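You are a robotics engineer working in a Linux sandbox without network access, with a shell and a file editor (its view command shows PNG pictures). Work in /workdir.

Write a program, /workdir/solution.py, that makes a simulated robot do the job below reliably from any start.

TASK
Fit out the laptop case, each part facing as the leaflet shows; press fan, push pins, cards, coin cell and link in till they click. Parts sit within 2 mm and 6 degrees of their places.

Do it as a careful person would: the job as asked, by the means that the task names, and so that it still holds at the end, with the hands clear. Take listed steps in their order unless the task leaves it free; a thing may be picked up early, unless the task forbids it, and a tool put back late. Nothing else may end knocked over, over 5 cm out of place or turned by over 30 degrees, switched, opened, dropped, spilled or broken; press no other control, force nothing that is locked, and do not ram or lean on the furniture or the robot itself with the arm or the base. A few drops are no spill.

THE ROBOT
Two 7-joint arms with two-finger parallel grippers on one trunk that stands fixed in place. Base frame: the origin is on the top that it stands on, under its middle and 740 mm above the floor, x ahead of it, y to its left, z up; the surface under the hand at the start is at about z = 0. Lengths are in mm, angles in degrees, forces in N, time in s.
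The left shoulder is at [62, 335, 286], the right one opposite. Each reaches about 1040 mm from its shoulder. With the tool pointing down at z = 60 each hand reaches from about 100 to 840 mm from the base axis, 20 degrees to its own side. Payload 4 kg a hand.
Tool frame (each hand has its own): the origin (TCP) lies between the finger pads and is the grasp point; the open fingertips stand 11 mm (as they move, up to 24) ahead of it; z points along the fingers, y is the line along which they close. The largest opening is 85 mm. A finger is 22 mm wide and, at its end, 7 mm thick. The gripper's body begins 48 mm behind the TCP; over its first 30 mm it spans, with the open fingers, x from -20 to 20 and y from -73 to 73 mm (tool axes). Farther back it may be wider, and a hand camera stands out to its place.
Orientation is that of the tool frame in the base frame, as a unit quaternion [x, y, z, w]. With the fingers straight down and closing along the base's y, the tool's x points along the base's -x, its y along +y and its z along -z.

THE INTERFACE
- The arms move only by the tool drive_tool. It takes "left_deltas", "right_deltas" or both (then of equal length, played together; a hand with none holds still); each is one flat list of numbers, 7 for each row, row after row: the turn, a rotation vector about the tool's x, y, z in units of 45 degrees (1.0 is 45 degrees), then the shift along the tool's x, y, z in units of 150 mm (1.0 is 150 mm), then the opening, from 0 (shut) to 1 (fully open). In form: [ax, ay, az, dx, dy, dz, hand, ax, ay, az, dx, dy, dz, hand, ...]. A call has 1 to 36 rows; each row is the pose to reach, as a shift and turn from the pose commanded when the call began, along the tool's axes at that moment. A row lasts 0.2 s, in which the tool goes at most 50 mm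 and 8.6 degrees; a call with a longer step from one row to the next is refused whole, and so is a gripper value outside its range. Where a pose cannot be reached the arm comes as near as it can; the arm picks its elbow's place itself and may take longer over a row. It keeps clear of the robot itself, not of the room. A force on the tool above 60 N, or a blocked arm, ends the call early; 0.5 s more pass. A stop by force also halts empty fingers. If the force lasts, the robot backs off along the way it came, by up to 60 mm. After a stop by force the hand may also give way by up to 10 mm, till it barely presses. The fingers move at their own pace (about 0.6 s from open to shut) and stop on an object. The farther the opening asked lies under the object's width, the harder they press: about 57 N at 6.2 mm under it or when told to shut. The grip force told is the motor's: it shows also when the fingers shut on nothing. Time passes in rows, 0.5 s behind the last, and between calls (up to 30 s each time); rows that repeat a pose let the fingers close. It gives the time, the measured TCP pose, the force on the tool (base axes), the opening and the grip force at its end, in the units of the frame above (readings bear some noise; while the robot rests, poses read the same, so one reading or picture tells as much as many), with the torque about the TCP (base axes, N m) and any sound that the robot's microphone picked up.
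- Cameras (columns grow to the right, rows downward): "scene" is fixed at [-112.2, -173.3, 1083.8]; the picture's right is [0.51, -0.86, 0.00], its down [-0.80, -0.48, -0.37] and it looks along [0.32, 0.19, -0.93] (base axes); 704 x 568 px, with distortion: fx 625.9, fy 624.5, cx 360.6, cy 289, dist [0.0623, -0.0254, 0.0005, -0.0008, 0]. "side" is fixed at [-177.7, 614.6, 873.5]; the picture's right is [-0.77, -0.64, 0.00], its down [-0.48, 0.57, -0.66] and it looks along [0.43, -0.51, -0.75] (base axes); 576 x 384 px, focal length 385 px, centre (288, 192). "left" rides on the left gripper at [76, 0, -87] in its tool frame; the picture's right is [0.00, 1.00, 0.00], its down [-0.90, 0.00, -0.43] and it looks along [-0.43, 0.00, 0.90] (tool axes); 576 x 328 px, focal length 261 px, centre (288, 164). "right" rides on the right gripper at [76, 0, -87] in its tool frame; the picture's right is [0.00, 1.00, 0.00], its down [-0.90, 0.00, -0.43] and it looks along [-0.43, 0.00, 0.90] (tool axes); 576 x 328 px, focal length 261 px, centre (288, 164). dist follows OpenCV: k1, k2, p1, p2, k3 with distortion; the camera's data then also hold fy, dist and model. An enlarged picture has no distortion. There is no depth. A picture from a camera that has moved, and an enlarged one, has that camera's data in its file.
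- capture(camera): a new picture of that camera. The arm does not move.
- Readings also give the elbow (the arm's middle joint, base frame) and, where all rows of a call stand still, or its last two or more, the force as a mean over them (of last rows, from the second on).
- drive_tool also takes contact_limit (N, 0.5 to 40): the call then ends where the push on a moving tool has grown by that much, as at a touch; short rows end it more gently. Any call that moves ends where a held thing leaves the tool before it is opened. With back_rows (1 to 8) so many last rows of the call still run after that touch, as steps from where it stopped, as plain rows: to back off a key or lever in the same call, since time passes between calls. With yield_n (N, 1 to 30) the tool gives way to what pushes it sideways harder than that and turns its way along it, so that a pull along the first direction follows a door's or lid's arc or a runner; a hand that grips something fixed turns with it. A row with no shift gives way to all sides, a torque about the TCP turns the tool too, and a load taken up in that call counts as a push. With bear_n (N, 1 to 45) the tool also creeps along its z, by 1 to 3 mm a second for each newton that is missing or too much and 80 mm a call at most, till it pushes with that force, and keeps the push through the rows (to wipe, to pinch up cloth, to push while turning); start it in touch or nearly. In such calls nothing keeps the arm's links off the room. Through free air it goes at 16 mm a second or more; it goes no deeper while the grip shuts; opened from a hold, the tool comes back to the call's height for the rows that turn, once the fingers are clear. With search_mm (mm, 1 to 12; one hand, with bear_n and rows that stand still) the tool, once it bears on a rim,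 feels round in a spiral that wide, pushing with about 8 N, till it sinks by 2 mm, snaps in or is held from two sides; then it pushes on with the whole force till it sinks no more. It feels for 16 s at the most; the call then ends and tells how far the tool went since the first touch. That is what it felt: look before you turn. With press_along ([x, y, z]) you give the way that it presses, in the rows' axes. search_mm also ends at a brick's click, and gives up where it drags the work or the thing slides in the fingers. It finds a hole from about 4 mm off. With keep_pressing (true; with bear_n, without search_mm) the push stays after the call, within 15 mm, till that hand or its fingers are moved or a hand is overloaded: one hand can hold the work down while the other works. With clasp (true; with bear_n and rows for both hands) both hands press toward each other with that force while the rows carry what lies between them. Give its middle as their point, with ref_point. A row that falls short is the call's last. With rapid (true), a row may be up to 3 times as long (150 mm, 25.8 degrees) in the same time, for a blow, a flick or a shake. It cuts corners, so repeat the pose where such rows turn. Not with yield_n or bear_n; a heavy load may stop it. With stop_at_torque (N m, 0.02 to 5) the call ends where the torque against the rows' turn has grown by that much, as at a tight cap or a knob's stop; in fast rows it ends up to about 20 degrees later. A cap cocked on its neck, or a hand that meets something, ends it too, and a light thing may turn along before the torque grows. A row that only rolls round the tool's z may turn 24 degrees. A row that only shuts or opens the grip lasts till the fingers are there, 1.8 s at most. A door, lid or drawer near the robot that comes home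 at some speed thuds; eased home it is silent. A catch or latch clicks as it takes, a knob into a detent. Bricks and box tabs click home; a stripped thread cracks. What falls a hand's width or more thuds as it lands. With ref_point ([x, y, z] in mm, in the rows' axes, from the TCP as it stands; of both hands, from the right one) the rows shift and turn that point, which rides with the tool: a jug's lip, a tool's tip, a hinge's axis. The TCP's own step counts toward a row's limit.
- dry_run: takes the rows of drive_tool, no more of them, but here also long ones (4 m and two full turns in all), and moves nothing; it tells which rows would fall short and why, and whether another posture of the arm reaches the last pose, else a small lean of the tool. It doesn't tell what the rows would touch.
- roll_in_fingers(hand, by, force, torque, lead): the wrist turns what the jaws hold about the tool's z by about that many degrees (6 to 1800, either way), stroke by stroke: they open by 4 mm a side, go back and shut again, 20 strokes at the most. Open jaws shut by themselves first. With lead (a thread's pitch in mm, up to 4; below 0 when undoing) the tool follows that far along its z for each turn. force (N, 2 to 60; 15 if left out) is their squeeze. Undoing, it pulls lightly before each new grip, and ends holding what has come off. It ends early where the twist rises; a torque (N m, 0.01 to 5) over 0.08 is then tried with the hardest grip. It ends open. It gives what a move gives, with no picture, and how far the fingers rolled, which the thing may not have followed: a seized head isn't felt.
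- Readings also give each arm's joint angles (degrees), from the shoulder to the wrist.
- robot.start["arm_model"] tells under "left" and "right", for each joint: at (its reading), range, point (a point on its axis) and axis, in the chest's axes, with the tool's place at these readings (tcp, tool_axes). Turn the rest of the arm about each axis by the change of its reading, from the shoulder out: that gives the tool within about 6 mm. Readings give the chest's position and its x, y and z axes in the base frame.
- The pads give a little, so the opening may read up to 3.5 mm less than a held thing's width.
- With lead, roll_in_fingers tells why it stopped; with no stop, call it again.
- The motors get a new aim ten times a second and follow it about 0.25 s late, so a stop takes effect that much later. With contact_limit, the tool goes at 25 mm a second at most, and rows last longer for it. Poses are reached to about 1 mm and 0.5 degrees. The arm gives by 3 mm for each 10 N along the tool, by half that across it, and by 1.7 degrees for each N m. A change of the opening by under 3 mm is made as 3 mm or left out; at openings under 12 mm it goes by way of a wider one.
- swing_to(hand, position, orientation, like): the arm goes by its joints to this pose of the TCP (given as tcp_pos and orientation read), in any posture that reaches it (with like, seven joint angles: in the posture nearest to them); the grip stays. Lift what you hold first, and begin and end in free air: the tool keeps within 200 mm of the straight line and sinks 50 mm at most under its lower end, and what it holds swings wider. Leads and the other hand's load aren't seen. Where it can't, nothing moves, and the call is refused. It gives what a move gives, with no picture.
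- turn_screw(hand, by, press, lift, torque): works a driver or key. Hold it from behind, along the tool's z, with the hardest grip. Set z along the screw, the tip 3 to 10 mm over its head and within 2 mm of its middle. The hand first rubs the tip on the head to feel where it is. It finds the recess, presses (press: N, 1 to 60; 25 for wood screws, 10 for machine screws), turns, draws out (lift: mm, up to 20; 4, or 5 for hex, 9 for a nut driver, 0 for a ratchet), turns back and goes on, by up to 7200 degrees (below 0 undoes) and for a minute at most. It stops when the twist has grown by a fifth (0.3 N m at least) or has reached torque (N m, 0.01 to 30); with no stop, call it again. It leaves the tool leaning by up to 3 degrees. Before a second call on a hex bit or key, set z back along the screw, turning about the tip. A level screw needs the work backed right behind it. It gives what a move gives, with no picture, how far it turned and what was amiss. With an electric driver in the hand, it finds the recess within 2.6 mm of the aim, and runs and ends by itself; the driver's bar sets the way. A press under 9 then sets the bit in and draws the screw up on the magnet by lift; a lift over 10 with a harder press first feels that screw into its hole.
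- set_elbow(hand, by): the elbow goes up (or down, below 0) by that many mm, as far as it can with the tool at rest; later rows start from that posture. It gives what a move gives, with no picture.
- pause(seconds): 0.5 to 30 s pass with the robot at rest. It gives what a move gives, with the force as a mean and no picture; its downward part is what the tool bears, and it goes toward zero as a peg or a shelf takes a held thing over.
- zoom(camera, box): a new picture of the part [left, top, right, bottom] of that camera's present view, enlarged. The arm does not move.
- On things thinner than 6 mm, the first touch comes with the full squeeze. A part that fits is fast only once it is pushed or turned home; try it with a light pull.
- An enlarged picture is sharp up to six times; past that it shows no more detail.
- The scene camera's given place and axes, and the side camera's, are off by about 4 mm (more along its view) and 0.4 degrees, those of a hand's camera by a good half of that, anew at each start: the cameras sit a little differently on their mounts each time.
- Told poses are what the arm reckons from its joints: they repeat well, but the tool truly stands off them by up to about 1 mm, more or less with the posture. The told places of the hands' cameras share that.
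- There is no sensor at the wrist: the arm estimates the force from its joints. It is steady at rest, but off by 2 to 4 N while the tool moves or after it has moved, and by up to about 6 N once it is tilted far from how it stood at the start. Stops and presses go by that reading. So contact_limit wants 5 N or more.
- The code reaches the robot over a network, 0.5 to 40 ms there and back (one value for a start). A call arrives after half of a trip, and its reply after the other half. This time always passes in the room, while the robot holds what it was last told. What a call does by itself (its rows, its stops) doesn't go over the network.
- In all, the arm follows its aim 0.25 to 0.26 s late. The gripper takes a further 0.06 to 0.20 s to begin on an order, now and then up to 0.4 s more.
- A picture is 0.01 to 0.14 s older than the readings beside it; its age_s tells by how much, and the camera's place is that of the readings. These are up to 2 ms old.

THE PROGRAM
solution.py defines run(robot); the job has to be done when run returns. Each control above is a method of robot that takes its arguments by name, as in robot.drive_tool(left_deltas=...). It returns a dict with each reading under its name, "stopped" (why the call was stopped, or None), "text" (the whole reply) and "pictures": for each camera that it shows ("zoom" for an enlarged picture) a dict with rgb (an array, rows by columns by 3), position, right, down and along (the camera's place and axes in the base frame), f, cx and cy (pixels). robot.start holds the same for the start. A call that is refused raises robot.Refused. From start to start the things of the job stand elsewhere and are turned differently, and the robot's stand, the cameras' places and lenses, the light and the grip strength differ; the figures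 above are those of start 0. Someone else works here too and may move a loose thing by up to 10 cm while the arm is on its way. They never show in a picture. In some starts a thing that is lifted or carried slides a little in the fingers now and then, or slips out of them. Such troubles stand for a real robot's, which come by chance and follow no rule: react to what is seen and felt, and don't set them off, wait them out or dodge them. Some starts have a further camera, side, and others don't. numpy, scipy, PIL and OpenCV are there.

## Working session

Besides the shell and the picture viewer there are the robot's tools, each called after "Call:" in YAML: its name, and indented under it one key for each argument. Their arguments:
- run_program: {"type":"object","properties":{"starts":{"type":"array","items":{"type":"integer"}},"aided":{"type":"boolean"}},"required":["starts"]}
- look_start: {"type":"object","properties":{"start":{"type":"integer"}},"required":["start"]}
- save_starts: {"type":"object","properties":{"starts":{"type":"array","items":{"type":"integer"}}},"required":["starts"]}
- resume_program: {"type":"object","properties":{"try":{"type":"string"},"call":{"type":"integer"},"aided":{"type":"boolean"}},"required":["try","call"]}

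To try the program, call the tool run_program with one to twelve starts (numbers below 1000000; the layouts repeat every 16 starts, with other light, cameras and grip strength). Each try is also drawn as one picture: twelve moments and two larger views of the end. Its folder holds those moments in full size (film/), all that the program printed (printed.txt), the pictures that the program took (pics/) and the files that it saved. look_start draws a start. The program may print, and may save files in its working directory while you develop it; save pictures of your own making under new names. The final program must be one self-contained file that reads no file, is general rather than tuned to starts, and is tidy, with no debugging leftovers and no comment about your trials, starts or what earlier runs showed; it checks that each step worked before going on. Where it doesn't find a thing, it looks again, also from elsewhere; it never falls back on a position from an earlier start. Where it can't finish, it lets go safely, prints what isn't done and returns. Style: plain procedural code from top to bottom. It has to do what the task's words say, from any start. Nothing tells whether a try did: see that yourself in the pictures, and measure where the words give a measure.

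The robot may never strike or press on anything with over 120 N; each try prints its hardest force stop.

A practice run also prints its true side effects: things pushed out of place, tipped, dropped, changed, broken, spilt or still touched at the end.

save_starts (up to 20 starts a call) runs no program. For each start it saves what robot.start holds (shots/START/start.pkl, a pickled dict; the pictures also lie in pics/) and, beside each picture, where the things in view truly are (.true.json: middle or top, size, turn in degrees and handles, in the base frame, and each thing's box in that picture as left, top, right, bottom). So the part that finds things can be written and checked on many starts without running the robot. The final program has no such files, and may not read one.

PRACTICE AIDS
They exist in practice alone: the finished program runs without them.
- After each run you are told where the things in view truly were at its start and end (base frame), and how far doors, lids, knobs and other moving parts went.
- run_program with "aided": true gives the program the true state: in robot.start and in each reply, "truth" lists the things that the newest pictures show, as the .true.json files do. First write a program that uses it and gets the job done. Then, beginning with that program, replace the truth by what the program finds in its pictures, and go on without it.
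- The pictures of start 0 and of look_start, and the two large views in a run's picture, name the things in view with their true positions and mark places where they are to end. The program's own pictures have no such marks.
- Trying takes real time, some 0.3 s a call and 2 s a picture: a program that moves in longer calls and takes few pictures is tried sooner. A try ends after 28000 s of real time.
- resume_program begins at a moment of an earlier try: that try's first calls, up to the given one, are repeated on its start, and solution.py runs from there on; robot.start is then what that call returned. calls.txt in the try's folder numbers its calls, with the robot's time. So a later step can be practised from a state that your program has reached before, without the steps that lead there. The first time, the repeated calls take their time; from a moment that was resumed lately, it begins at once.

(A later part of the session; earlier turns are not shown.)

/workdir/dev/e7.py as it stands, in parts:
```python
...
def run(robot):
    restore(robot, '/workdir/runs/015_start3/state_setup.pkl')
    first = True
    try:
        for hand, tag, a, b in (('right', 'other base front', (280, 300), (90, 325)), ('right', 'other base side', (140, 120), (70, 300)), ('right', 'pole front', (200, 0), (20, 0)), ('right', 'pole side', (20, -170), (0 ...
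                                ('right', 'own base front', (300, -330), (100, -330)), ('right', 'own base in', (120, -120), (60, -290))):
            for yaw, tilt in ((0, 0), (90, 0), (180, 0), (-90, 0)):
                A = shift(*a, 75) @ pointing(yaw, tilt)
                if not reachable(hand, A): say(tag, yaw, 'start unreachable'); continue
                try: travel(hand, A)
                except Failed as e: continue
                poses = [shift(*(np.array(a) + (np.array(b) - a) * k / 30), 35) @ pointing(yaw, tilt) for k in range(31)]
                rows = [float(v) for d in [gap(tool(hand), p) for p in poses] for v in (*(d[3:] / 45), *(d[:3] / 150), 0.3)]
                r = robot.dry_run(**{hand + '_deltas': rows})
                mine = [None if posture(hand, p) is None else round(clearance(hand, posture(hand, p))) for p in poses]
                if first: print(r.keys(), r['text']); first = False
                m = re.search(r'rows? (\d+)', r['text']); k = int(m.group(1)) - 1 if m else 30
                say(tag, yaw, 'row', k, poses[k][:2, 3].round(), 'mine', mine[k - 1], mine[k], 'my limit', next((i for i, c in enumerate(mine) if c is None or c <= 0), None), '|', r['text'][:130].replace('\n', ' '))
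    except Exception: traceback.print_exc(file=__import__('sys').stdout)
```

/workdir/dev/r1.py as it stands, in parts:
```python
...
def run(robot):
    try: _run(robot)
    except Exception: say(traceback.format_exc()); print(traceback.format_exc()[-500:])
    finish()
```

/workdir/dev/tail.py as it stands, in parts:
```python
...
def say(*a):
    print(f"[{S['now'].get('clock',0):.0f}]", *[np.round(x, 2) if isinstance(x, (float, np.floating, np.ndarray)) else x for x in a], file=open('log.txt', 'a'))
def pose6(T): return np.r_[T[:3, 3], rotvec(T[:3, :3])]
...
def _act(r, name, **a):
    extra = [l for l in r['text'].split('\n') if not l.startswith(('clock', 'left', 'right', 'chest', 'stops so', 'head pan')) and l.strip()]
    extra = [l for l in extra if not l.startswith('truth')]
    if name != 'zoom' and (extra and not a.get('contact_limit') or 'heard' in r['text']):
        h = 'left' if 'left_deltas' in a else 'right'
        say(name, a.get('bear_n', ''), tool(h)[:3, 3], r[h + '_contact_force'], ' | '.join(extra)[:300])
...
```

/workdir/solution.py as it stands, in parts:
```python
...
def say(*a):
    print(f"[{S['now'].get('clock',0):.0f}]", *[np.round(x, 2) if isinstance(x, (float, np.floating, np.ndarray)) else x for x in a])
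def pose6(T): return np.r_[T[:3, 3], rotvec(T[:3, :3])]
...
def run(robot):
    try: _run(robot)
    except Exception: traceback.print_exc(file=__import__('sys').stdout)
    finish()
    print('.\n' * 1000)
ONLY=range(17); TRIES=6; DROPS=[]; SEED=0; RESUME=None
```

Call:
run_program:
  starts: [0,10]
  aided: true

```text
start 0: the program ran to its end; ended at 5760 s after 2081 calls; force stops 1, the hardest at 60 N; side effects: none; picture: runs/017_start0/film.png
truly, at the start (base frame, mm): blue touchpad board middle [419.0, -238.0, 15.0], turned -88.0 degrees; long battery pack middle [410.0, 402.0, 16.0], turned -92.0 degrees; laptop speaker middle [218.0, 501.0, 18.0], turned -92.0 degrees; lid hinge middle [240.0, 350.0, 18.0], turned -92.0 degrees; laptop speaker middle [216.0, 445.0, 18.0], turned -92.0 degrees; lid hinge middle [186.0, 352.0, 18.0], turned -92.0 degrees; copper heat sink middle [6.0, 153.0, 6.0], turned 76.0 degrees; green port board middle [400.0, -373.0, 17.0], turned -88.0 degrees; cooling fan middle [319.0, 329.0, 18.0], turned -92.0 degrees; push pin middle [391.0, -96.0, 6.0], turned 44.0 degrees; push pin middle [380.0, -427.0, 6.0], turned -64.0 degrees; green memory module middle [349.0, -232.0, 15.0], turned -88.0 degrees; green memory module middle [285.0, -234.0, 15.0], turned 92.0 degrees; red storage card middle [224.0, -242.0, 15.0], turned -88.0 degrees; coin cell middle [304.0, -390.0, 15.0], turned -88.0 degrees; radio card middle [302.0, -328.0, 15.0], turned -88.0 degrees
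truly, at the end (base frame, mm): blue touchpad board middle [168.0, 49.0, 13.0], turned -90.0 degrees; long battery pack middle [168.0, 43.0, 18.0], turned -90.0 degrees; laptop speaker middle [168.0, -84.0, 16.0], turned -90.0 degrees; lid hinge middle [326.0, 172.0, 16.0], turned -90.0 degrees; laptop speaker middle [168.0, 184.0, 16.0], turned -90.0 degrees; lid hinge middle [433.0, -104.0, 16.0], turned 156.0 degrees; copper heat sink middle [294.0, 146.0, 17.0], turned -90.0 degrees; green port board middle [262.0, -76.0, 17.0], turned -91.0 degrees; cooling fan middle [253.0, 173.0, 16.0], turned -90.0 degrees; push pin middle [58.0, 72.0, 6.0], turned 178.0 degrees; push pin middle [272.0, 107.0, 21.0], turned 92.0 degrees; green memory module middle [263.0, 31.0, 17.0], turned -90.0 degrees; green memory module middle [309.0, 31.0, 17.0], turned -90.0 degrees; red storage card middle [223.0, 41.0, 17.0], turned -90.0 degrees; coin cell middle [229.0, 111.0, 17.0], turned -103.0 degrees; radio card middle [273.0, -69.0, 19.0], turned -90.0 degrees
9(290,-604,18)
[5716] locate 488 pin 0.25 [ 243.9 -595.2    9.8] yaw -90 lean 35.3 moved 22 TRUE(58,72,6 yaw 178 tilt 90 z[-1, 12])
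[5753] seek pin 0.27(450,513,5) 0.28(188,-335,18) 0.28(449,-417,21) 0.33(589,-565,8) 0.36(33,-605,5) 0.33(50,-605,8) 0.27(2,-604,21) 0.54(514,-608,5) 0.52(128,-608,5) 0.34(145,-603,18) 0.33(416,-608,5) 0.27(388,-605,5)
[5753] failed: no pin was found within reach
[5753] GAVE UP 8
not sure: part 9, the pin, sits in its place, but no click was heard
all parts are in
.
.
.
.
.
.
.
.
.
.
.
.
.
.
.
.
.
.
.
.
.
.
.
.
.
.
.
.
.
.
.
.
.
.
.
.
.
.
.
.
.
.
.
.
.
.
.
.
.
.
.
.
.
.
.
.
.
.
.
.
.
.
.
.
.
.
.
.
.
.
.
.
.
.
.
.
.
.
.
.
.
.
.
.
.
.
.
.
.
.
.
.
.
.
.
.
.
.
.
.
.
.
.
.
.
.
.
.
.
.
.
.
.
.
.
.
.
.
.
.
.
.
.
.
.
.
.
.
.
.
.
.
.
.
.
.
.
.
.
.
.
.
.
.
.
.
.
.
.
.
.
.
.
.
.
.
.
.
.
.
.
.
.
.
.
.
.
.
.
.
.
.
.
.
.
.
.
.
.
.
.
.
.
.
.
.
.
.
.
.
.
.
.
.
.
.
.
.
.
.
.
.
.
.
.
.
.
.
.
.
.
.
.
.
.
.
.
.
.
.
.
.
.
.
.
.
.
.
.
.
.
.
.
.
.
.
.
.
.
.
.
.
.
.
.
.
.
.
.
.
.
.
.
.
.
.
.
.
.
.
.
.
.
.
.
.
.
.
.
.
.
.
.
.
.
.
.
.
.
.
.
.
.
.
.
.
.
.
.
.
.
.
.
.
.
.
.
.
.
.
.
.
.
.
.
.
.
.
.
.
.
.
.
.
.
.
.
.
.
.
.
.
.
.
.
.
.
.
.
.
.
.
.
.
.
.
.
.
.
.
.
.
.
.
.
.
.
.
.
.
.
.
.
.
.
.
.
.
.
.
.
.
.
.
.
.
.
.
.
.
.
.
.
.
.
.
.
.
.
.
.
.
.
.
.
.
.
.
.
.
.
.
.
.
.
.
.
.
.
.
.
.
.
.
.
.
.
.
.
.
.
.
.
.
.
.
.
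.
.
.
.
.
.
.
.
.
.
.
.
.
.
.
.
.
.
.
.
.
.
.
.
.
.
.
.
.
.
.
.
.
.
.
.
.
.
.
.
.
.
.
.
.
.
.
.
.
.
.
.
.
.
.
.
.
.
.
.
.
.
.
.
.
.
.
.
.
.
.
.
.
.
.
.
.
.
.
.
.
.
.
.
.
.
.
.
.
.
.
.
.
.
.
.
.
.
.
.
.
.
.
.
.
.
.
.
.
.
.
.
.
.
.
.
.
.
.
.
.
.
.
.
.
.
.
.
.
.
.
.
.
.
.
.
.
.
.
.
.
.
.
.
.
.
.
.
.
.
.
.
.
.
.
.
.
.
.
.
.
.
.
.
.
.
.
.
.
.
.
.
.
.
.
.
.
.
.
.
.
.
.
.
.
.
.
.
.
.
.
.
.
.
.
.
.
.
.
.
.
.
.
.
.
.
.
.
.
.
.
.
.
.
.
.
.
.
.
.
.
.
.
.
.
.
.
.
.
.
.
.
.
.
.
.
.
.
.
.
.
.
.
.
.
.
.
.
.
.
.
.
.
.
.
.
.
.
.
.
.
.
.
.
.
.
.
.
.
.
.
.
.
.
.
.
.
.
.
.
.
.
.
.
.
.
.
.
.
.
.
.
.
.
.
.
.
.
.
.
.
.
.
.
.
.
.
.
.
.
.
.
.
.
.
.
.
.
.
.
.
.
.
.
.
.
.
.
.
.
.
.
.
.
.
.
.
.
.
.
.
.
.
.
.
.
.
.
.
.
.
.
.
.
.
.
.
.
.
.
.
.
.
.
.
.
.
.
.
.
.
.
.
.
.
.
.
.
.
.
.
.
.
.
.
.
.
.
.
.
.
.
.
.
.
.
.
.
.
.
.
.
.
.
.
.
.
.
.
.
.
.
.
.
.
.
.
.
.
.
.
.
.
.
.
.
.
.
.
.
.
.
.
.
.
.
.
.
.
.
.
.
.
.
.
.
.
.
.
.
.
.
.
.
.
.
.
.
.
.
.
.
.
.
.
.
.
.
.
.
.
.
.
.
.
.
.
.
.
.
.
.
.
.
.
.
.
.
.
.
.
.
.
.
.
.
.
.
.
.
.
.
.
.
.
.
.
.
.
.
.
.
.
.
.
.
.
.
.
.
.
.
.
.
.
.
.
.
.
.
.
.
.
.
.
.
.
.
.
.
.
.
.
.
.
.
.
.
.
.
.
.
.
.
.
.
.
.
.
.
.
.
.
.
.
.
.
.
.
.
.
.
.
.
.
.
.
.
.
.
.
.
.

start 10: the program ran to its end; ended at 3600 s after 1422 calls; force stops 1, the hardest at 64 N; side effects: none; picture: runs/017_start10/film.png
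truly, at the start (base frame, mm): blue touchpad board middle [432.0, -144.0, 15.0], turned -104.0 degrees; long battery pack middle [352.0, 562.0, 16.0], turned -99.0 degrees; laptop speaker middle [173.0, 683.0, 18.0], turned -99.0 degrees; lid hinge middle [177.0, 530.0, 18.0], turned -99.0 degrees; laptop speaker middle [164.0, 628.0, 18.0], turned -99.0 degrees; lid hinge middle [123.0, 539.0, 18.0], turned -99.0 degrees; copper heat sink middle [507.0, 533.0, 6.0], turned 81.0 degrees; green port board middle [377.0, -268.0, 17.0], turned -104.0 degrees; cooling fan middle [253.0, 500.0, 18.0], turned -99.0 degrees; push pin middle [129.0, -221.0, 7.0], turned 133.0 degrees; green memory module middle [368.0, -119.0, 15.0], turned -104.0 degrees; green memory module middle [306.0, -103.0, 15.0], turned 76.0 degrees; red storage card middle [244.0, -93.0, 15.0], turned -104.0 degrees; coin cell middle [280.0, -257.0, 15.0], turned -104.0 degrees; radio card middle [296.0, -197.0, 15.0], turned -104.0 degrees; orange link connector middle [230.0, -211.0, 16.0], turned -104.0 degrees
truly, at the end (base frame, mm): blue touchpad board middle [169.0, 200.0, 13.0], turned -90.0 degrees; long battery pack middle [170.0, 194.0, 18.0], turned -90.0 degrees; laptop speaker middle [169.0, 334.0, 16.0], turned -90.0 degrees; lid hinge middle [327.0, 323.0, 16.0], turned -90.0 degrees; laptop speaker middle [169.0, 66.0, 16.0], turned -90.0 degrees; lid hinge middle [327.0, 78.0, 16.0], turned -90.0 degrees; copper heat sink middle [296.0, 296.0, 17.0], turned -90.0 degrees; green port board middle [263.0, 75.0, 17.0], turned -91.0 degrees; cooling fan middle [253.0, 324.0, 16.0], turned -90.0 degrees; push pin middle [129.0, -221.0, 7.0], turned 133.0 degrees; green memory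 module middle [263.0, 182.0, 17.0], turned -90.0 degrees; green memory module middle [309.0, 182.0, 17.0], turned -90.0 degrees; red storage card middle [223.0, 192.0, 17.0], turned -90.0 degrees; coin cell middle [229.0, 262.0, 17.0], turned -91.0 degrees; radio card middle [274.0, 82.0, 19.0], turned -92.0 degrees; orange link connector middle [243.0, 104.0, 20.0], turned -90.0 degrees
[ 246.74 -363.82  455.91] [-0.3, 1.8, -0.4] head pan, tilt: [25.9, 67.6]
[3595] swing_to  [ 246.74 -363.82  455.91] [-0.2, 2.0, -0.5] head pan, tilt: [25.9, 67.6]
[3598] swing_to  [ 246.74 -363.82  455.91] [-0.3, 2.0, -0.5] head pan, tilt: [25.9, 67.6]
[3600] swing_to  [ 246.74 -363.82  455.91] [-0.3, 1.9, -0.5] head pan, tilt: [25.9, 67.6]
not sure: part 9, the pin, sits in its place, but no click was heard
not sure: part 10, the pin, sits in its place, but no click was heard
all parts are in
.
.
.
.
.
.
.
.
.
.
.
.
.
.
.
.
.
.
.
.
.
.
.
.
.
.
.
.
.
.
.
.
.
.
.
.
.
.
.
.
.
.
.
.
.
.
.
.
.
.
.
.
.
.
.
.
.
.
.
.
.
.
.
.
.
.
.
.
.
.
.
.
.
.
.
.
.
.
.
.
.
.
.
.
.
.
.
.
.
.
.
.
.
.
.
.
.
.
.
.
.
.
.
.
.
.
.
.
.
.
.
.
.
.
.
.
.
.
.
.
.
.
.
.
.
.
.
.
.
.
.
.
.
.
.
.
.
.
.
.
.
.
.
.
.
.
.
.
.
.
.
.
.
.
.
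.
.
.
.
.
.
.
.
.
.
.
.
.
.
.
.
.
.
.
.
.
.
.
.
.
.
.
.
.
.
.
.
.
.
.
.
.
.
.
.
.
.
.
.
.
.
.
.
.
.
.
.
.
.
.
.
.
.
.
.
.
.
.
.
.
.
.
.
.
.
.
.
.
.
.
.
.
.
.
.
.
.
.
.
.
.
.
.
.
.
.
.
.
.
.
.
.
.
.
.
.
.
.
.
.
.
.
.
.
.
.
.
.
.
.
.
.
.
.
.
.
.
.
.
.
.
.
.
.
.
.
.
.
.
.
.
.
.
.
.
.
.
.
.
.
.
.
.
.
.
.
.
.
.
.
.
.
.
.
.
.
.
.
.
.
.
.
.
.
.
.
.
.
.
.
.
.
.
.
.
.
.
.
.
.
.
.
.
.
.
.
.
.
.
.
.
.
.
.
.
.
.
.
.
.
.
.
.
.
.
.
.
.
.
.
.
.
.
.
.
.
.
.
.
.
.
.
.
.
.
.
.
.
.
.
.
.
.
.
.
.
.
.
.
.
.
.
.
.
.
.
.
.
.
.
.
.
.
.
.
.
.
.
.
.
.
.
.
.
.
.
.
.
.
.
.
.
.
.
.
.
.
.
.
.
.
.
.
.
.
.
.
.
.
.
.
.
.
.
.
.
.
.
.
.
.
.
.
.
.
.
.
.
.
.
.
.
.
.
.
.
.
.
.
.
.
.
.
.
.
.
.
.
.
.
.
.
.
.
.
.
.
.
.
.
.
.
.
.
.
.
.
.
.
.
.
.
.
.
.
.
.
.
.
.
.
.
.
.
.
.
.
.
.
.
.
.
.
.
.
.
.
.
.
.
.
.
.
.
.
.
.
.
.
.
.
.
.
.
.
.
.
.
.
.
.
.
.
.
.
.
.
.
.
.
.
.
.
.
.
.
.
.
.
.
.
.
.
.
.
.
.
.
.
.
.
.
.
.
.
.
.
.
.
.
.
.
.
.
.
.
.
.
.
.
.
.
.
.
.
.
.
.
.
.
.
.
.
.
.
.
.
.
.
.
.
.
.
.
.
.
.
.
.
.
.
.
.
.
.
.
.
.
.
.
.
.
.
.
.
.
.
.
.
.
.
.
.
.
.
.
.
.
.
.
.
.
.
.
.
.
.
.
.
.
.
.
.
.
.
.
.
.
.
.
.
.
.
.
.
.
.
.
.
.
.
.
.
.
.
.
.
.
.
.
.
.
.
.
.
.
.
.
.
.
.
.
.
.
.
.
.
.
.
.
.
.
.
.
.
.
.
.
.
.
.
.
.
.
.
.
.
.
.
.
.
.
.
.
.
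.
.
.
.
.
.
.
.
.
.
.
.
.
.
.
.
.
.
.
.
.
.
.
.
.
.
.
.
.
.
.
.
.
.
.
.
.
.
.
.
.
.
.
.
.
.
.
.
.
.
.
.
.
.
.
.
.
.
.
.
.
.
.
.
.
.
.
.
.
.
.
.
.
.
.
.
.
.
.
.
.
.
.
.
.
.
.
.
.
.
.
.
.
.
.
.
.
.
.
.
.
.
.
.
.
.
.
.
.
.
.
.
.
.
.
.
.
.
.
.
.
.
.
.
.
.
.
.
.
.
.
.
.
.
.
.
.
.
.
.
.
.
.
.
.
.
.
.
.
.
.
.
.
.
.
.
.
.
.
.
.
.
.
.
.
.
.
.
.
.
.
.
.
.
.
.
.
.
.
.
.
.
.
.
.
.
.
.
.
.
.
.
.
.
.
.
.
.
.
.
.
.
.
.
.
.
.
.
.
.
.
.
.
.
.
.
.
.
.
.
.
.
.
.
.
.
.
.
.
.
.
.
.
.
.
.
.
.
.
.
.
.
.
.
.
```

```bash
cd /workdir; python3 - <<'EOF'
s=open('/workdir/dev/r1.py').read()
s=s.replace("    print('.\\n' * 1000)\n","")
s=s.replace("traceback.print_exc(file=__import__('sys').stdout)","say(traceback.format_exc()); print(traceback.format_exc()[-500:])")
open('/workdir/dev/r1.py','w').write(s)
s=open('/workdir/dev/tail.py').read()
s=s.replace("else x for x in a])","else x for x in a], file=open('log.txt', 'a'))",1)
s=s.replace("'chest', 'stops so'","'chest', 'stops so', 'head pan'")
open('/workdir/dev/tail.py','w').write(s)
EOF
cat > dev/pl.sh <<'EOF'
#!/bin/bash
d=$(ls -d /workdir/runs/$1* | head -1); f=$d/log.txt; [ -f $f ] || f=$d/printed.txt
sed 's/stops so far: [0-9]*, the hardest at [0-9]* N//; s/head pan, tilt: \[[^]]*\]//; s/  */ /g; s/\[ /[/g' $f | grep -v "^\[[0-9]*\] \(swing_to\|drive_tool\) \[[^a-z]*\] *$" | grep -v "^\.\?$" | grep -v "^\[[0-9]*\] case \[[^a-z]*$" | grep -v STATE | cut -c1-${2:-190}
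EOF
bash dev/pl.sh 017_start0 150 | grep -v "lower short\|picked\|inhand" | head -110
```

```text
[32] fix left [2.02 1.4 -1.69 -0.03 -0.04 -0.01]
[52] fix right [-2.34 1.85 2.45 -0.05 -0.02 0.03]
[125] seek battery 0.80(411,409,12)
[125] seek sink 0.81(16,190,4)
[125] seek port 0.81(401,-372,13)
[125] seek touchpad 0.94(418,-235,2)
[125] seek storage 0.93(225,-242,13)
[125] seek speaker 0.98(215,445,3) 0.97(217,502,12)
[125] seek memory 0.93(287,-234,15) 0.90(350,-232,12)
[125] seek fan 0.83(319,330,12)
[125] seek link 0.80(245,-359,13)
[125] seek hinge 0.87(235,348,1) 0.86(181,353,12)
[125] seek radio 0.95(304,-328,14)
[125] seek coin 0.87(306,-391,13)
[125] seek pin 0.79(395,-90,17) 0.73(379,-428,8) 0.44(451,518,8)
[125] case [234. 50.72 -0. 0. -0. -89.92] leaflet [0. 195. 0. 0. -0. 0.]
[125] ====== 0 speaker
[165] locate 2 speaker 0.92 [215.2 445.7 13.4] yaw -92 lean 0.3 moved 1 TRUE(216,445,18 yaw -92 tilt 0 z[13, 22])
[165] PLAN left tilt 22 cost 3.49 (0, 0, True) rise 0.0 
[205] CHECK 7 [0.44 0.98 0.45] [0.91 0.94] TRUE(169,184,16 yaw -90 tilt 0 z[11, 20])
[205] ====== 1 speaker
[224] locate 9 speaker 0.87 [217.4 501.7 13.5] yaw -92 lean 0.7 moved 0 TRUE(218,501,18 yaw -92 tilt 0 z[13, 22])
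[224] PLAN left tilt 8 cost 1.48 (0, 0, True) rise 0.0 
[250] CHECK 14 [0.49 0.21 0.14] [1. 0.93] TRUE(169,-84,16 yaw -90 tilt 0 z[11, 20])
[250] ====== 2 hinge
[260] locate 16 hinge 0.71 [235.2 351.2 14.1] yaw -92 lean 2.0 moved 3 TRUE(240,350,18 yaw -92 tilt 0 z[13, 22])
[260] PLAN left tilt 15 cost 2.41 (0, 0, True) rise 0.0 
[284] CHECK 23 [0.71 0.39 2.22] [0.89 0.73] TRUE(327,172,16 yaw -90 tilt 0 z[11, 20])
[284] ====== 3 hinge
[304] locate 25 hinge 0.75 [181.7 353.2 14.1] yaw -93 lean 2.2 moved 1 TRUE(186,352,18 yaw -92 tilt 0 z[13, 22])
[304] PLAN right tilt 8 cost 13.33 (0, 0, True) rise 0.0 ('stage', array([60., -119.]))
[318] swing_to [361.95 -44.24 222.11] [0.4, 1.8, -0.3] heard: thud | stopped (right hand): the held thing left the tool; the commanded pose is now the
[318] failed: stopped on the way
[322] seek hinge 0.69(323,-120,0) 0.51(308,-120,1) 0.43(420,-190,-1) 0.34(290,24,10)
[345] locate 28 hinge 0.61 [323.7 -117.8 -1.3] yaw 0 lean 29.7 moved 2 TRUE(432,-101,17 yaw 164 tilt 126 z[-4, 37])
[371] locate 30 hinge 0.44 [324.1 -108.2 -0.6] yaw 180 lean 16.6 moved 10 TRUE(432,-101,17 yaw 164 tilt 126 z[-4, 37])
[408] seek hinge 0.43(420,-190,-1) 0.34(290,24,10) 0.49(335,-119,-1) 0.46(291,53,12) 0.44(220,-235,-3) 0.39(338,39,13)
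[428] locate 33 hinge 0.43 [332.2 -118.2 0.2] yaw 0 lean 9.0 moved 3 TRUE(432,-101,17 yaw 164 tilt 126 z[-4, 37])
[460] seek hinge 0.34(290,24,10) 0.46(291,53,12) 0.44(220,-235,-3) 0.39(338,39,13) 0.35(323,-118,-1) 0.45(290,-191,-3) 0.43(350,-60,0) 0.40(348,-89,12
[480] locate 36 hinge 0.53 [288.1 42.6 4.9] yaw 88 lean 19.0 moved 11 TRUE(327,172,16 yaw -90 tilt 0 z[11, 20])
[516] locate 38 hinge 0.35 [350.4 -63. 21.2] yaw 86 lean 55.4 moved 3 TRUE(432,-101,17 yaw 164 tilt 126 z[-4, 37])
[556] seek hinge 0.44(220,-235,-3) 0.45(290,-191,-3) 0.45(322,-120,0) 0.45(419,-190,-2) 0.42(337,41,12) 0.26(290,38,11)
[579] locate 41 hinge 0.62 [323.2 -119.5 -0.4] yaw 0 lean 43.6 moved 1 TRUE(432,-101,17 yaw 164 tilt 126 z[-4, 37])
[607] locate 43 hinge 0.66 [337.8 41.4 9. ] yaw 90 lean 10.2 moved 0 TRUE(327,172,16 yaw -90 tilt 0 z[11, 20])
[640] locate 45 hinge 0.36 [418. -185.8 7.4] yaw -178 lean 27.6 moved 4 TRUE(432,-101,17 yaw 164 tilt 126 z[-4, 37])
[674] seek hinge 0.44(220,-235,-3) 0.45(290,-191,-3) 0.26(290,38,11) 0.27(322,-110,1) 0.43(350,-88,-0) 0.26(348,-59,-0)
[694] locate 48 hinge 0.52 [349.9 -89.6 -1.2] yaw 90 lean 21.7 moved 2 TRUE(432,-101,17 yaw 164 tilt 126 z[-4, 37])
[694] failed: no hinge was found within reach
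[725] locate 50 hinge 0.32 [283.7 -188.5 5.7] yaw -178 lean 16.9 moved 6 TRUE(432,-101,17 yaw 164 tilt 126 z[-4, 37])
[770] seek hinge 0.26(290,38,11) 0.26(348,-59,-0) 0.59(223,-231,-2) 0.26(347,-91,14) 0.29(243,-360,15)
[790] locate 53 hinge 0.5 [221.4 -227.8 14.9] yaw -88 lean 33.9 moved 3 TRUE(432,-101,17 yaw 164 tilt 126 z[-4, 37])
[832] seek hinge 0.26(290,38,11) 0.26(348,-59,-0) 0.26(347,-91,14) 0.29(243,-360,15) 0.70(167,-79,15) 0.56(171,-105,10) 0.38(226,-229,3) 0.36(148,-113
[854] locate 56 hinge 1.0 [167. -82.1 5.2] yaw -180 lean 6.0 moved 3 TRUE(432,-101,17 yaw 164 tilt 126 z[-4, 37])
[865] locate 58 hinge 0.46 [169. -106.1 -0.6] yaw -2 lean 27.6 moved 2 TRUE(432,-101,17 yaw 164 tilt 126 z[-4, 37])
[903] seek hinge 0.26(290,38,11) 0.26(348,-59,-0) 0.26(347,-91,14) 0.29(243,-360,15) 0.38(226,-229,3) 0.46(167,-83,11) 0.39(122,-60,0) 0.36(124,-90,10
[927] locate 61 hinge 0.95 [165.2 -82.4 5.2] yaw 179 lean 11.4 moved 1 TRUE(432,-101,17 yaw 164 tilt 126 z[-4, 37])
[935] locate 63 hinge 0.56 [120.7 -60.2 -0.8] yaw -89 lean 7.7 moved 1 TRUE(327,172,16 yaw -90 tilt 0 z[11, 20])
[968] locate 65 hinge 0.53 [221.5 -228. 12.9] yaw -88 lean 25.3 moved 5 TRUE(432,-101,17 yaw 164 tilt 126 z[-4, 37])
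[1013] locate 67 hinge 0.5 [219.5 -228.2 18.1] yaw -88 lean 61.9 moved 2 TRUE(432,-101,17 yaw 164 tilt 126 z[-4, 37])
[1013] failed: no hinge was found within reach
[1041] locate 69 hinge 0.69 [143.9 -120.6 -2.1] yaw -1 lean 39.2 moved 37 TRUE(432,-101,17 yaw 164 tilt 126 z[-4, 37])
[1057] locate 71 hinge 0.54 [140.6 -110.6 0.1] yaw 179 lean 6.1 moved 11 TRUE(432,-101,17 yaw 164 tilt 126 z[-4, 37])
[1083] locate 73 hinge 0.81 [170.5 -24.8 4.7] yaw 0 lean 14.0 moved 3 TRUE(327,172,16 yaw -90 tilt 0 z[11, 20])
[1116] locate 75 hinge 0.28 [242.9 -357.4 18.6] yaw -88 lean 12.8 moved 3 TRUE(432,-101,17 yaw 164 tilt 126 z[-4, 37])
[1153] seek hinge 0.26(290,38,11) 0.26(348,-59,-0) 0.26(347,-91,14) 0.27(230,-228,16) 0.39(223,-262,13) 0.37(293,-220,-0) 0.36(292,-240,9)
[1160] locate 78 hinge 0.14 [222.6 -262.2 14.7] yaw -87 lean 11.5 moved 1 TRUE(432,-101,17 yaw 164 tilt 126 z[-4, 37])
[1170] seek hinge 0.26(290,38,11) 0.26(348,-59,-0) 0.26(347,-91,14) 0.32(230,-227,2) 0.26(148,-112,14)
[1194] locate 81 hinge 0.46 [229.8 -227.6 5.5] yaw 92 lean 48.9 moved 0 TRUE(432,-101,17 yaw 164 tilt 126 z[-4, 37])
[1238] seek hinge 0.26(290,38,11) 0.26(348,-59,-0) 0.26(347,-91,14) 0.26(148,-112,14) 0.34(172,-87,14) 0.32(142,-85,14)
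[1261] locate 84 hinge 0.95 [169.1 -81.3 7.2] yaw -179 lean 0.1 moved 6 TRUE(432,-101,17 yaw 164 tilt 126 z[-4, 37])
[1271] locate 86 hinge 0.85 [145.7 -115.8 1.2] yaw 0 lean 14.0 moved 31 TRUE(432,-101,17 yaw 164 tilt 126 z[-4, 37])
[1271] failed: no hinge was found within reach
[1296] locate 88 hinge 0.63 [287.3 23.1 4.3] yaw 89 lean 22.4 moved 15 TRUE(327,172,16 yaw -90 tilt 0 z[11, 20])
[1328] locate 90 hinge 0.55 [148.1 -110.2 4.3] yaw -1 lean 47.0 moved 2 TRUE(432,-101,17 yaw 164 tilt 126 z[-4, 37])
[1362] locate 92 hinge 0.74 [349.2 -88.8 0.2] yaw 90 lean 1.9 moved 3 TRUE(432,-101,17 yaw 164 tilt 126 z[-4, 37])
[1383] locate 94 hinge 0.31 [346.8 -60.2 -1.5] yaw 90 lean 24.2 moved 2 TRUE(432,-101,17 yaw 164 tilt 126 z[-4, 37])
[1424] seek hinge 0.30(323,-119,0) 0.47(309,-120,0) 0.43(291,52,13) 0.30(292,24,12)
[1446] locate 97 hinge 0.43 [309. -118.2 0.4] yaw 0 lean 0.7 moved 1 TRUE(432,-101,17 yaw 164 tilt 126 z[-4, 37])
[1482] seek hinge 0.43(291,52,13) 0.30(292,24,12) 0.32(323,-119,1) 0.25(221,-235,-0) 0.51(229,-33,13)
[1505] locate 100 hinge 0.94 [227. -32.6 4.3] yaw 0 lean 2.9 moved 2 TRUE(432,-101,17 yaw 164 tilt 126 z[-4, 37])
[1530] locate 102 hinge 0.68 [284.4 39.8 2.9] yaw 90 lean 33.2 moved 14 TRUE(327,172,16 yaw -90 tilt 0 z[11, 20])
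[1530] failed: no hinge was found within reach
[1577] locate 104 hinge 0.58 [322. -118.2 -1.4] yaw 0 lean 14.8 moved 1 TRUE(432,-101,17 yaw 164 tilt 126 z[-4, 37])
[1617] locate 106 hinge 0.57 [291.3 23.8 7.7] yaw 90 lean 7.4 moved 0 TRUE(327,172,16 yaw -90 tilt 0 z[11, 20])
[1659] locate 108 hinge 0.55 [226.8 -228. 9.9] yaw 92 lean 31.3 moved 9 TRUE(432,-101,17 yaw 164 tilt 126 z[-4, 37])
[1695] locate 110 hinge 0.47 [222. -231.4 8.4] yaw -88 lean 4.5 moved 6 TRUE(432,-101,17 yaw 164 tilt 126 z[-4, 37])
[1734] seek hinge 0.36(141,-87,13)
[1757] locate 113 hinge 0.66 [145.4 -118. -1. ] yaw 1 lean 6.1 moved 31 TRUE(432,-101,17 yaw 164 tilt 126 z[-4, 37])
[1852] seek hinge 0.30(173,-86,13) 0.73(167,187,14) 0.37(173,-104,13)
[1871] locate 124 hinge 0.83 [164.3 185.5 5.3] yaw -180 lean 2.1 moved 3 TRUE(327,172,16 yaw -90 tilt 0 z[11, 20])
[1871] failed: no hinge was found within reach
[1871] GAVE UP 3
[1871] ====== 4 port
[1882] locate 126 port 0.84 [399.9 -372.8 13.1] yaw -88 lean 0.5 moved 1 TRUE(400,-373,17 yaw -88 tilt 0 z[13, 20])
[1882] PLAN right tilt 0 cost 0.2 (0, 0, True) rise 0.0 
[1888] failed: the part was not lifted
[1920] locate 128 port 0.71 [539.5 -263. 0.5] yaw 45 lean 0.4 moved 1 TRUE(539,-263,4 yaw 45 tilt 0 z[0, 7])
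[1920] PLAN right tilt 0 cost 3.5 (0, 1, True) rise 1.0 
[1929] failed: the grip did not take
[1946] locate 130 port 0.72 [539.9 -263.4 0.5] yaw 45 lean 1.0 moved 0 TRUE(539,-263,4 yaw 45 tilt 0 z[0, 7])
[1946] PLAN right tilt 0 cost 3.55 (0, -1, True) rise 1.0 
[1970] failed: the part has slid too far in the fingers
[1991] locate 134 port 0.71 [540.1 -262.7 0.5] yaw -135 lean 0.5 moved 1 TRUE(540,-263,4 yaw -135 tilt 0 z[0, 7])
[1991] PLAN right tilt 0 cost 3.55 (0, -1, True) rise 1.0 
[2016] CHECK 139 [0.5 0.71 1.4 ] [0.69 0.78] TRUE(263,-75,17 yaw -90 tilt 0 z[13, 20])
[2016] ====== 5 touchpad
[2028] locate 141 touchpad 0.92 [419.3 -238.2 14.2] yaw -88 lean 0.7 moved 3 TRUE(419,-238,15 yaw -88 tilt 0 z[13, 16])
[2028] PLAN right tilt 0 cost 0.64 (0, 0, True) rise 0.0 
[2052] CHECK 146 [0.34 1.19 0.97] [0.96 0.84] TRUE(170,50,13 yaw -90 tilt 0 z[11, 14])
[2052] ====== 6 fan
```

```bash
cd /workdir; bash dev/pl.sh 017_start0 200 | awk '/====== 4/,/====== 5/' | grep -v "locate\|seek" | head -30; bash dev/pl.sh 017_start0 170 | awk '/====== 6/,/====== 9/' | grep -v "lower short\|picked" | awk '/seek pin/{n++} n<1' | head -50
```

```text
[1871] ====== 4 port
[1882] PLAN right tilt 0 cost 0.2 (0, 0, True) rise 0.0 
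[1886] lower short 0.42 lat [0.26 -0.28] F [0.6, 1.0, -2.4] False
[1888] failed: the part was not lifted
[1901] lower short 0.23 lat [0.19 0.65] F [-1.4, 1.3, -1.8] False
[1920] PLAN right tilt 0 cost 3.5 (0, 1, True) rise 1.0 
[1926] lower short 0.55 lat [0.3 0.24] F [-1.6, 0.2, -1.9] False
[1929] failed: the grip did not take
[1946] PLAN right tilt 0 cost 3.55 (0, -1, True) rise 1.0 
[1951] lower short 0.33 lat [0.01 0.37] F [0.4, 1.5, -0.1] False
[1954] picked 42.5 6.2
[1968] inhand 131 port [-0.6 -0.59 -0.06 0.35 -0.52 -0.04] [0.77]
[1970] failed: the part has slid too far in the fingers
[1982] lower short 0.5 lat [-0.08 0.49] F [0.1, 0.9, 0.1] False
[1991] PLAN right tilt 0 cost 3.55 (0, -1, True) rise 1.0 
[1996] lower short -0.23 lat [-0.62 -0.22] F [-0.7, 2.3, -2.2] False
[1999] picked 42.5 5.1
[2006] inhand 135 port [-0.62 0.12 0.03 0.23 -0.58 0.04] [0.79]
[2009] lower short -0.42 lat [-0.12 0.03] F [1.0, 0.5, -2.5] False
[2016] CHECK 139 [0.5 0.71 1.4 ] [0.69 0.78] TRUE(263,-75,17 yaw -90 tilt 0 z[13, 20])
[2016] ====== 5 touchpad
[2052] ====== 6 fan
[2071] locate 148 fan 0.96 [319.6 330.7 12.6] yaw -92 lean 0.5 moved 1 TRUE(319,329,18 yaw -92 tilt 0 z[13, 22])
[2071] PLAN left tilt 0 cost 1.2 (0, 0, True) rise 0.0 
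[2082] inhand 149 fan [0.28 0.06 -0.09 0.14 -0.92 0.08] [0.93]
[2092] CHECK 153 [0.26 1.58 0.64] [0.84 0.94] TRUE(253,174,17 yaw -90 tilt 0 z[12, 21])
[2104] drive_tool [253.73 174.99 43.86] [-0.7, 3.7, 34.0] heard: snap
[2107] press left True [-1 1 11]@[0.1 -0.3 0.7] [-2 2 31]@[0.2 -0.4 0.3] [-1 4 34]@[0.1 -0.2 -0.4]SNAP [0 1 6]@[0.2 -0.3 -0.2]
[2112] CHECK 156 [0.21 0.51 0.51] [0.9 0.94] TRUE(253,174,16 yaw -90 tilt 0 z[11, 20])
[2112] ====== 7 sink
[2139] locate 158 sink 0.81 [16.3 190.7 2.8] yaw 76 lean 6.6 moved 1 TRUE(6,153,6 yaw 76 tilt 6 z[-6, 18])
[2139] PLAN right tilt 1 cost 1.01 (0, 0, True) rise 0.0 
[2155] inhand 159 sink [0.13 0.2 0.04 -0.09 0.36 0.04] [0.59]
[2167] CHECK 163 [0.46 0.71 1.1 ] [0.88 0.83] TRUE(295,146,17 yaw -90 tilt 0 z[11, 24])
[2167] ====== 8 pin
[2188] locate 165 pin 0.9 [393.3 -94.2 6.3] yaw -136 lean 0.1 moved 4 TRUE(391,-96,6 yaw 44 tilt 90 z[0, 11])
[2188] PLAN left tilt 8 cost 1.21 square rise 0.0 
[2197] act FAILED swing_to was refused: it found no way there; nothing moved
[2197] act FAILED swing_to was refused: it found no way there; nothing moved
[2197] refused left [57.8 39.4 0.3 77.8 8.4 64.6 75.2] -> [79. 57. 0. 94. 40. 97. -161.] [384. -102. 161.] [309. 93. 160.] other [-47.8 -15.9 1.8 92.1 0.4 104. -0.4]
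[2197] act FAILED swing_to was refused: it found no way there; nothing moved
[2197] act FAILED swing_to was refused: it found no way there; nothing moved
[2197] refused left [57.8 39.4 0.3 77.8 8.4 64.6 75.2] -> [79. 57. 0. 94. 40. 97. -161.] [384. -102. 161.] [309. 93. 160.] other [-47.8 -15.9 1.8 92.1 0.4 104. -0.4]
[2200] act FAILED swing_to was refused: it found no way there; nothing moved
[2200] act FAILED swing_to was refused: it found no way there; nothing moved
[2200] refused left [57.8 33.5 0.6 56.5 7.5 91.5 79.3] -> [79. 39. 0. 91. 44. 113. -147.] [384. -102. 330.] [309. 93. 330.] other [-47.8 -15.9 1.8 92.1 0.4 104. -0.4]
[2216] inhand 166 pin [-0.3 -0.45 -0.26 -0.05 -1.24 -0.12] [0.75]
[2222] inhand 168 pin [-0.17 -0.01 -0.23 -0.02 0.19 -0. ] [0.75]
[2228] inhand 170 pin [-0.2 0.02 -0.2 -0.02 0.06 0.04] [0.82]
[2234] failed: the part did not go into its seat
[2273] locate 173 pin 0.82 [60.5 123. 7.5] yaw -45 lean 0.2 moved 2 TRUE(61,122,6 yaw -135 tilt 90 z[0, 11])
[2273] PLAN right tilt 8 cost 1.21 square rise 0.0 
[2289] inhand 174 pin [-0.1 0.11 -0.5 -0. 0.25 0.01] [0.75]
[2294] inhand 176 pin [-0.97 -0.05 -1.66 -0. -8.95 -0.05] [0.83]
[2296] inhand 178 pin [-0.3 -0.02 -0.13 0.01 -0.05 -0.02] [0.8]
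[2300] inhand 180 pin [-0.25 -0.02 -0.18 -0.01 0.09 -0.04] [0.81]
[2301] inhand 182 pin [0.1 0.08 0.08 0.01 -0.18 0.05] [0.75]
[2305] failed: the part did not go into its seat
[2324] act FAILED swing_to was refused: it found no way there; nothing moved
[2324] act FAILED swing_to was refused: it found no way there; nothing moved
[2324] refused right [88.4 44. -2.4 92.6 1.7 60.4 -1.5] -> [97. 32. 0. 107. -1. 49. -6.] [60. 89. 64.] [5. 54. 101.] other [-86.6 -16. 2.3 92.2 0.7 103.8 -1. ]
[2324] act FAILED swing_to was refused: it found no way there; nothing moved
[2324] act FAILED swing_to was refused: it found no way there; nothing moved
[2324] refused right [88.4 44. -2.4 92.6 1.7 60.4 -1.5] -> [97. 32. 0. 107. -1. 49. -6.] [60. 89. 64.] [5. 54. 101.] other [-86.6 -16. 2.3 92.2 0.7 103.8 -1. ]
[2328] two_views FAILED the arm fell short
[2328] failed: the arm fell short
[2352] locate 185 pin 0.84 [58.1 70.4 6.2] yaw 88 lean 0.6 moved 2 TRUE(58,72,6 yaw 178 tilt 90 z[-1, 12])
[2371] locate 187 pin 0.76 [382. -426.1 7.8] yaw -123 lean 9.8 moved 4 TRUE(380,-427,6 yaw -66 tilt 100 z[-2, 14])
[2379] locate 189 pin 0.92 [381.5 -425.6 7.6] yaw -123 lean 10.9 moved 1 TRUE(380,-427,6 yaw -66 tilt 100 z[-2, 14])
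[2379] PLAN right tilt 11 cost 11.17 0 rise 0.91 ('stage', array([59., 71.]))
[2386] failed: the fingers met something
```

```bash
cd /workdir; bash dev/pl.sh 017_start0 210 | awk '/====== 9/,/astray/' | grep -v "lower short\|picked\|locate\|seek\|inhand" | head -70;
```

```text
[2414] ====== 9 pin
[2420] PLAN right tilt 11 cost 11.13 -7 rise 0.0 ('stage', array([60., 71.]))
[2427] failed: the fingers met something
[2433] PLAN right tilt 11 cost 11.21 0 rise 0.95 ('stage', array([60., 71.]))
[2440] failed: the fingers met something
[2448] PLAN right tilt 2 cost 12.12 7 rise 0.0 ('stage', array([59., 71.]))
[2457] drive_tool [376.12 -437.7 34.11] [1.5, -0.6, 3.3] stopped in row 2 (right hand): the force on the tool passed its limit at 60 N (the readings are from after the stop); the commanded pose is now the measu
[2457] failed: the part was not lifted
[2480] PLAN right tilt 8 cost 1.34 square rise 0.0 
[2485] failed: the fingers met something
[2491] PLAN right tilt 8 cost 5.34 square rise 0.0 
[2496] failed: the fingers met something
[2503] PLAN right tilt 8 cost 9.33 square rise 0.0 
[2550] CHECK 215 [0.45 1.5 1.73] [0.94 0.52] TRUE(272,107,22 yaw 97 tilt 0 z[15, 29])
[2561] drive_tool [273.22 107.17 48.77] [-1.3, -1.5, 9.3] heard: snap
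[2565] press right True [-1 -1 5]@[-0.1 0.1 1. ] [-1 -2 9]@[-0.1 -0.2 -0. ]SNAP
[2569] CHECK 218 [0.03 0.42 0.24] [0.89 0.74] TRUE(272,108,21 yaw 92 tilt 0 z[14, 28])
[2569] ====== 10 memory
[2596] PLAN left tilt 0 cost 0.99 (0, 0, True) rise 0.0 
[2625] CHECK 225 [0.52 1. 0.28] [0.94 0.93] TRUE(309,31,19 yaw -90 tilt 0 z[17, 20])
[2642] drive_tool [310.18 32.89 42.39] [-1.4, 2.6, 39.4] heard: snap
[2644] press left True [-1 0 6]@[0.6 -0.4 0.3] [-3 4 33]@[0.6 -0.8 -0.1] [-3 3 37]@[0.6 -0.8 -0.2] [-1 3 39]@[0.3 -0.1 -1.2]SNAP
[2649] CHECK 228 [0.18 -0.46 0.63] [0.97 0.95] TRUE(309,31,17 yaw -90 tilt 0 z[16, 19])
[2649] ====== 11 memory
[2664] PLAN left tilt 0 cost 1.09 (0, 0, True) rise 0.0 
[2687] CHECK 235 [0.41 1.22 0.21] [0.94 0.93] TRUE(263,32,19 yaw -90 tilt 0 z[17, 20])
[2701] drive_tool [264.92 31.75 41.86] [-1.5, 4.3, 33.4] heard: snap
[2704] press left True [0 2 9]@[0.7 -0.1 0.3] [-2 4 30]@[0.4 0. -0.5] [-2 4 33]@[0.7 0.2 -1.5]SNAP [2 1 5]@[0.6 0. -1. ]
[2708] CHECK 238 [0.12 -0.36 0.33] [0.93 0.96] TRUE(264,31,17 yaw -90 tilt 0 z[16, 19])
[2708] ====== 12 coin
[2728] PLAN right tilt 0 cost 0.61 (0, 0, True) rise 0.0 
[2754] CHECK 245 [0.14 1.85 0.95] [0.97 0.88] TRUE(230,111,18 yaw -103 tilt 0 z[17, 20])
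[2763] drive_tool [231.06 111.49 42.67] [-1.8, -0.9, 10.3] heard: snap
[2766] press right True [0 -1 5]@[0.6 0.7 -0.2] [-2 -1 10]@[0.7 -0.1 -1.2]SNAP
[2771] CHECK 248 [0.05 0.63 1.35] [0.98 0.92] TRUE(230,111,17 yaw -103 tilt 0 z[16, 19])
[2771] ====== 13 storage
[2795] PLAN left tilt 0 cost 0.16 (0, 0, True) rise 0.0 
[2818] CHECK 255 [0.28 1.47 0.36] [0.98 0.85] TRUE(224,42,19 yaw -90 tilt 0 z[17, 20])
[2828] drive_tool [223.87 42.42 42.71] [-1.2, 1.5, 17.5] heard: snap
[2830] press left True [-1 1 9]@[-0.1 -0.7 0.5] [-1 1 14]@[-0.1 -0.7 0.3] [-1 2 18]@[-0.3 -0.3 -0.7]SNAP [0 0 5]@[-0.2 -0.3 -0.4]
[2835] CHECK 258 [0.25 -0.25 0.08] [0.99 0.88] TRUE(224,41,17 yaw -90 tilt 0 z[16, 19])
[2835] ====== 14 link
[2855] PLAN left tilt 8 cost 1.38 (0, 0, True) rise 0.0 
[2880] CHECK 267 [0.66 2.55 1.01] [0.96 0.95] 
[2892] drive_tool [244.21 -45.83 46.41] [-3.3, 4.2, 28.6] heard: snap
[2895] press left True [-1 1 6]@[0.3 0.6 1.7] [-2 5 26]@[0.1 0.4 1.3] [-3 4 29]@[-0.2 0.7 0.4]SNAP [1 2 8]@[-0.2 0.6 0.7]
[2900] CHECK 270 [0.22 1.27 1.03] [0.92 0.95] 
[2900] ====== 15 radio
[2921] PLAN right tilt 8 cost 2.85 (0, 0, True) rise 0.0 
[2946] CHECK 279 [3.32 2.69 3.4 ] [0.82 0.83] TRUE(275,-69,21 yaw -82 tilt 0 z[19, 23])
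[2946] failed: the part is not home
[2969] PLAN left tilt 22 cost 2.91 (0, 0, True) rise 0.0 
[2993] CHECK 288 [0.27 1.7 0.26] [0.78 0.84] TRUE(275,-68,20 yaw -90 tilt 0 z[18, 22])
[3007] drive_tool [274.26 -68.19 43.55] [-1.7, 4.3, 30.8] heard: snap
[3009] press left True [0 0 7]@[-0. -0.3 0.7] [-2 5 26]@[-0.1 -0.2 0.1] [-2 4 31]@[-0.5 -0.3 -0.8]SNAP [1 1 6]@[-0.5 -0.6 -0.3]
[3013] CHECK 291 [0.57 -0.09 3.08] [0.84 0.88] TRUE(274,-69,19 yaw -90 tilt 0 z[17, 20])
[3013] ====== 16 battery
[3031] PLAN left tilt 0 cost 0.28 (0, 0, True) rise 0.0 
[3056] CHECK 298 [0.66 0.24 0.58] [0.95 0.93] TRUE(168,43,19 yaw -90 tilt 1 z[14, 23])
[3085] astray [3, 8]
```

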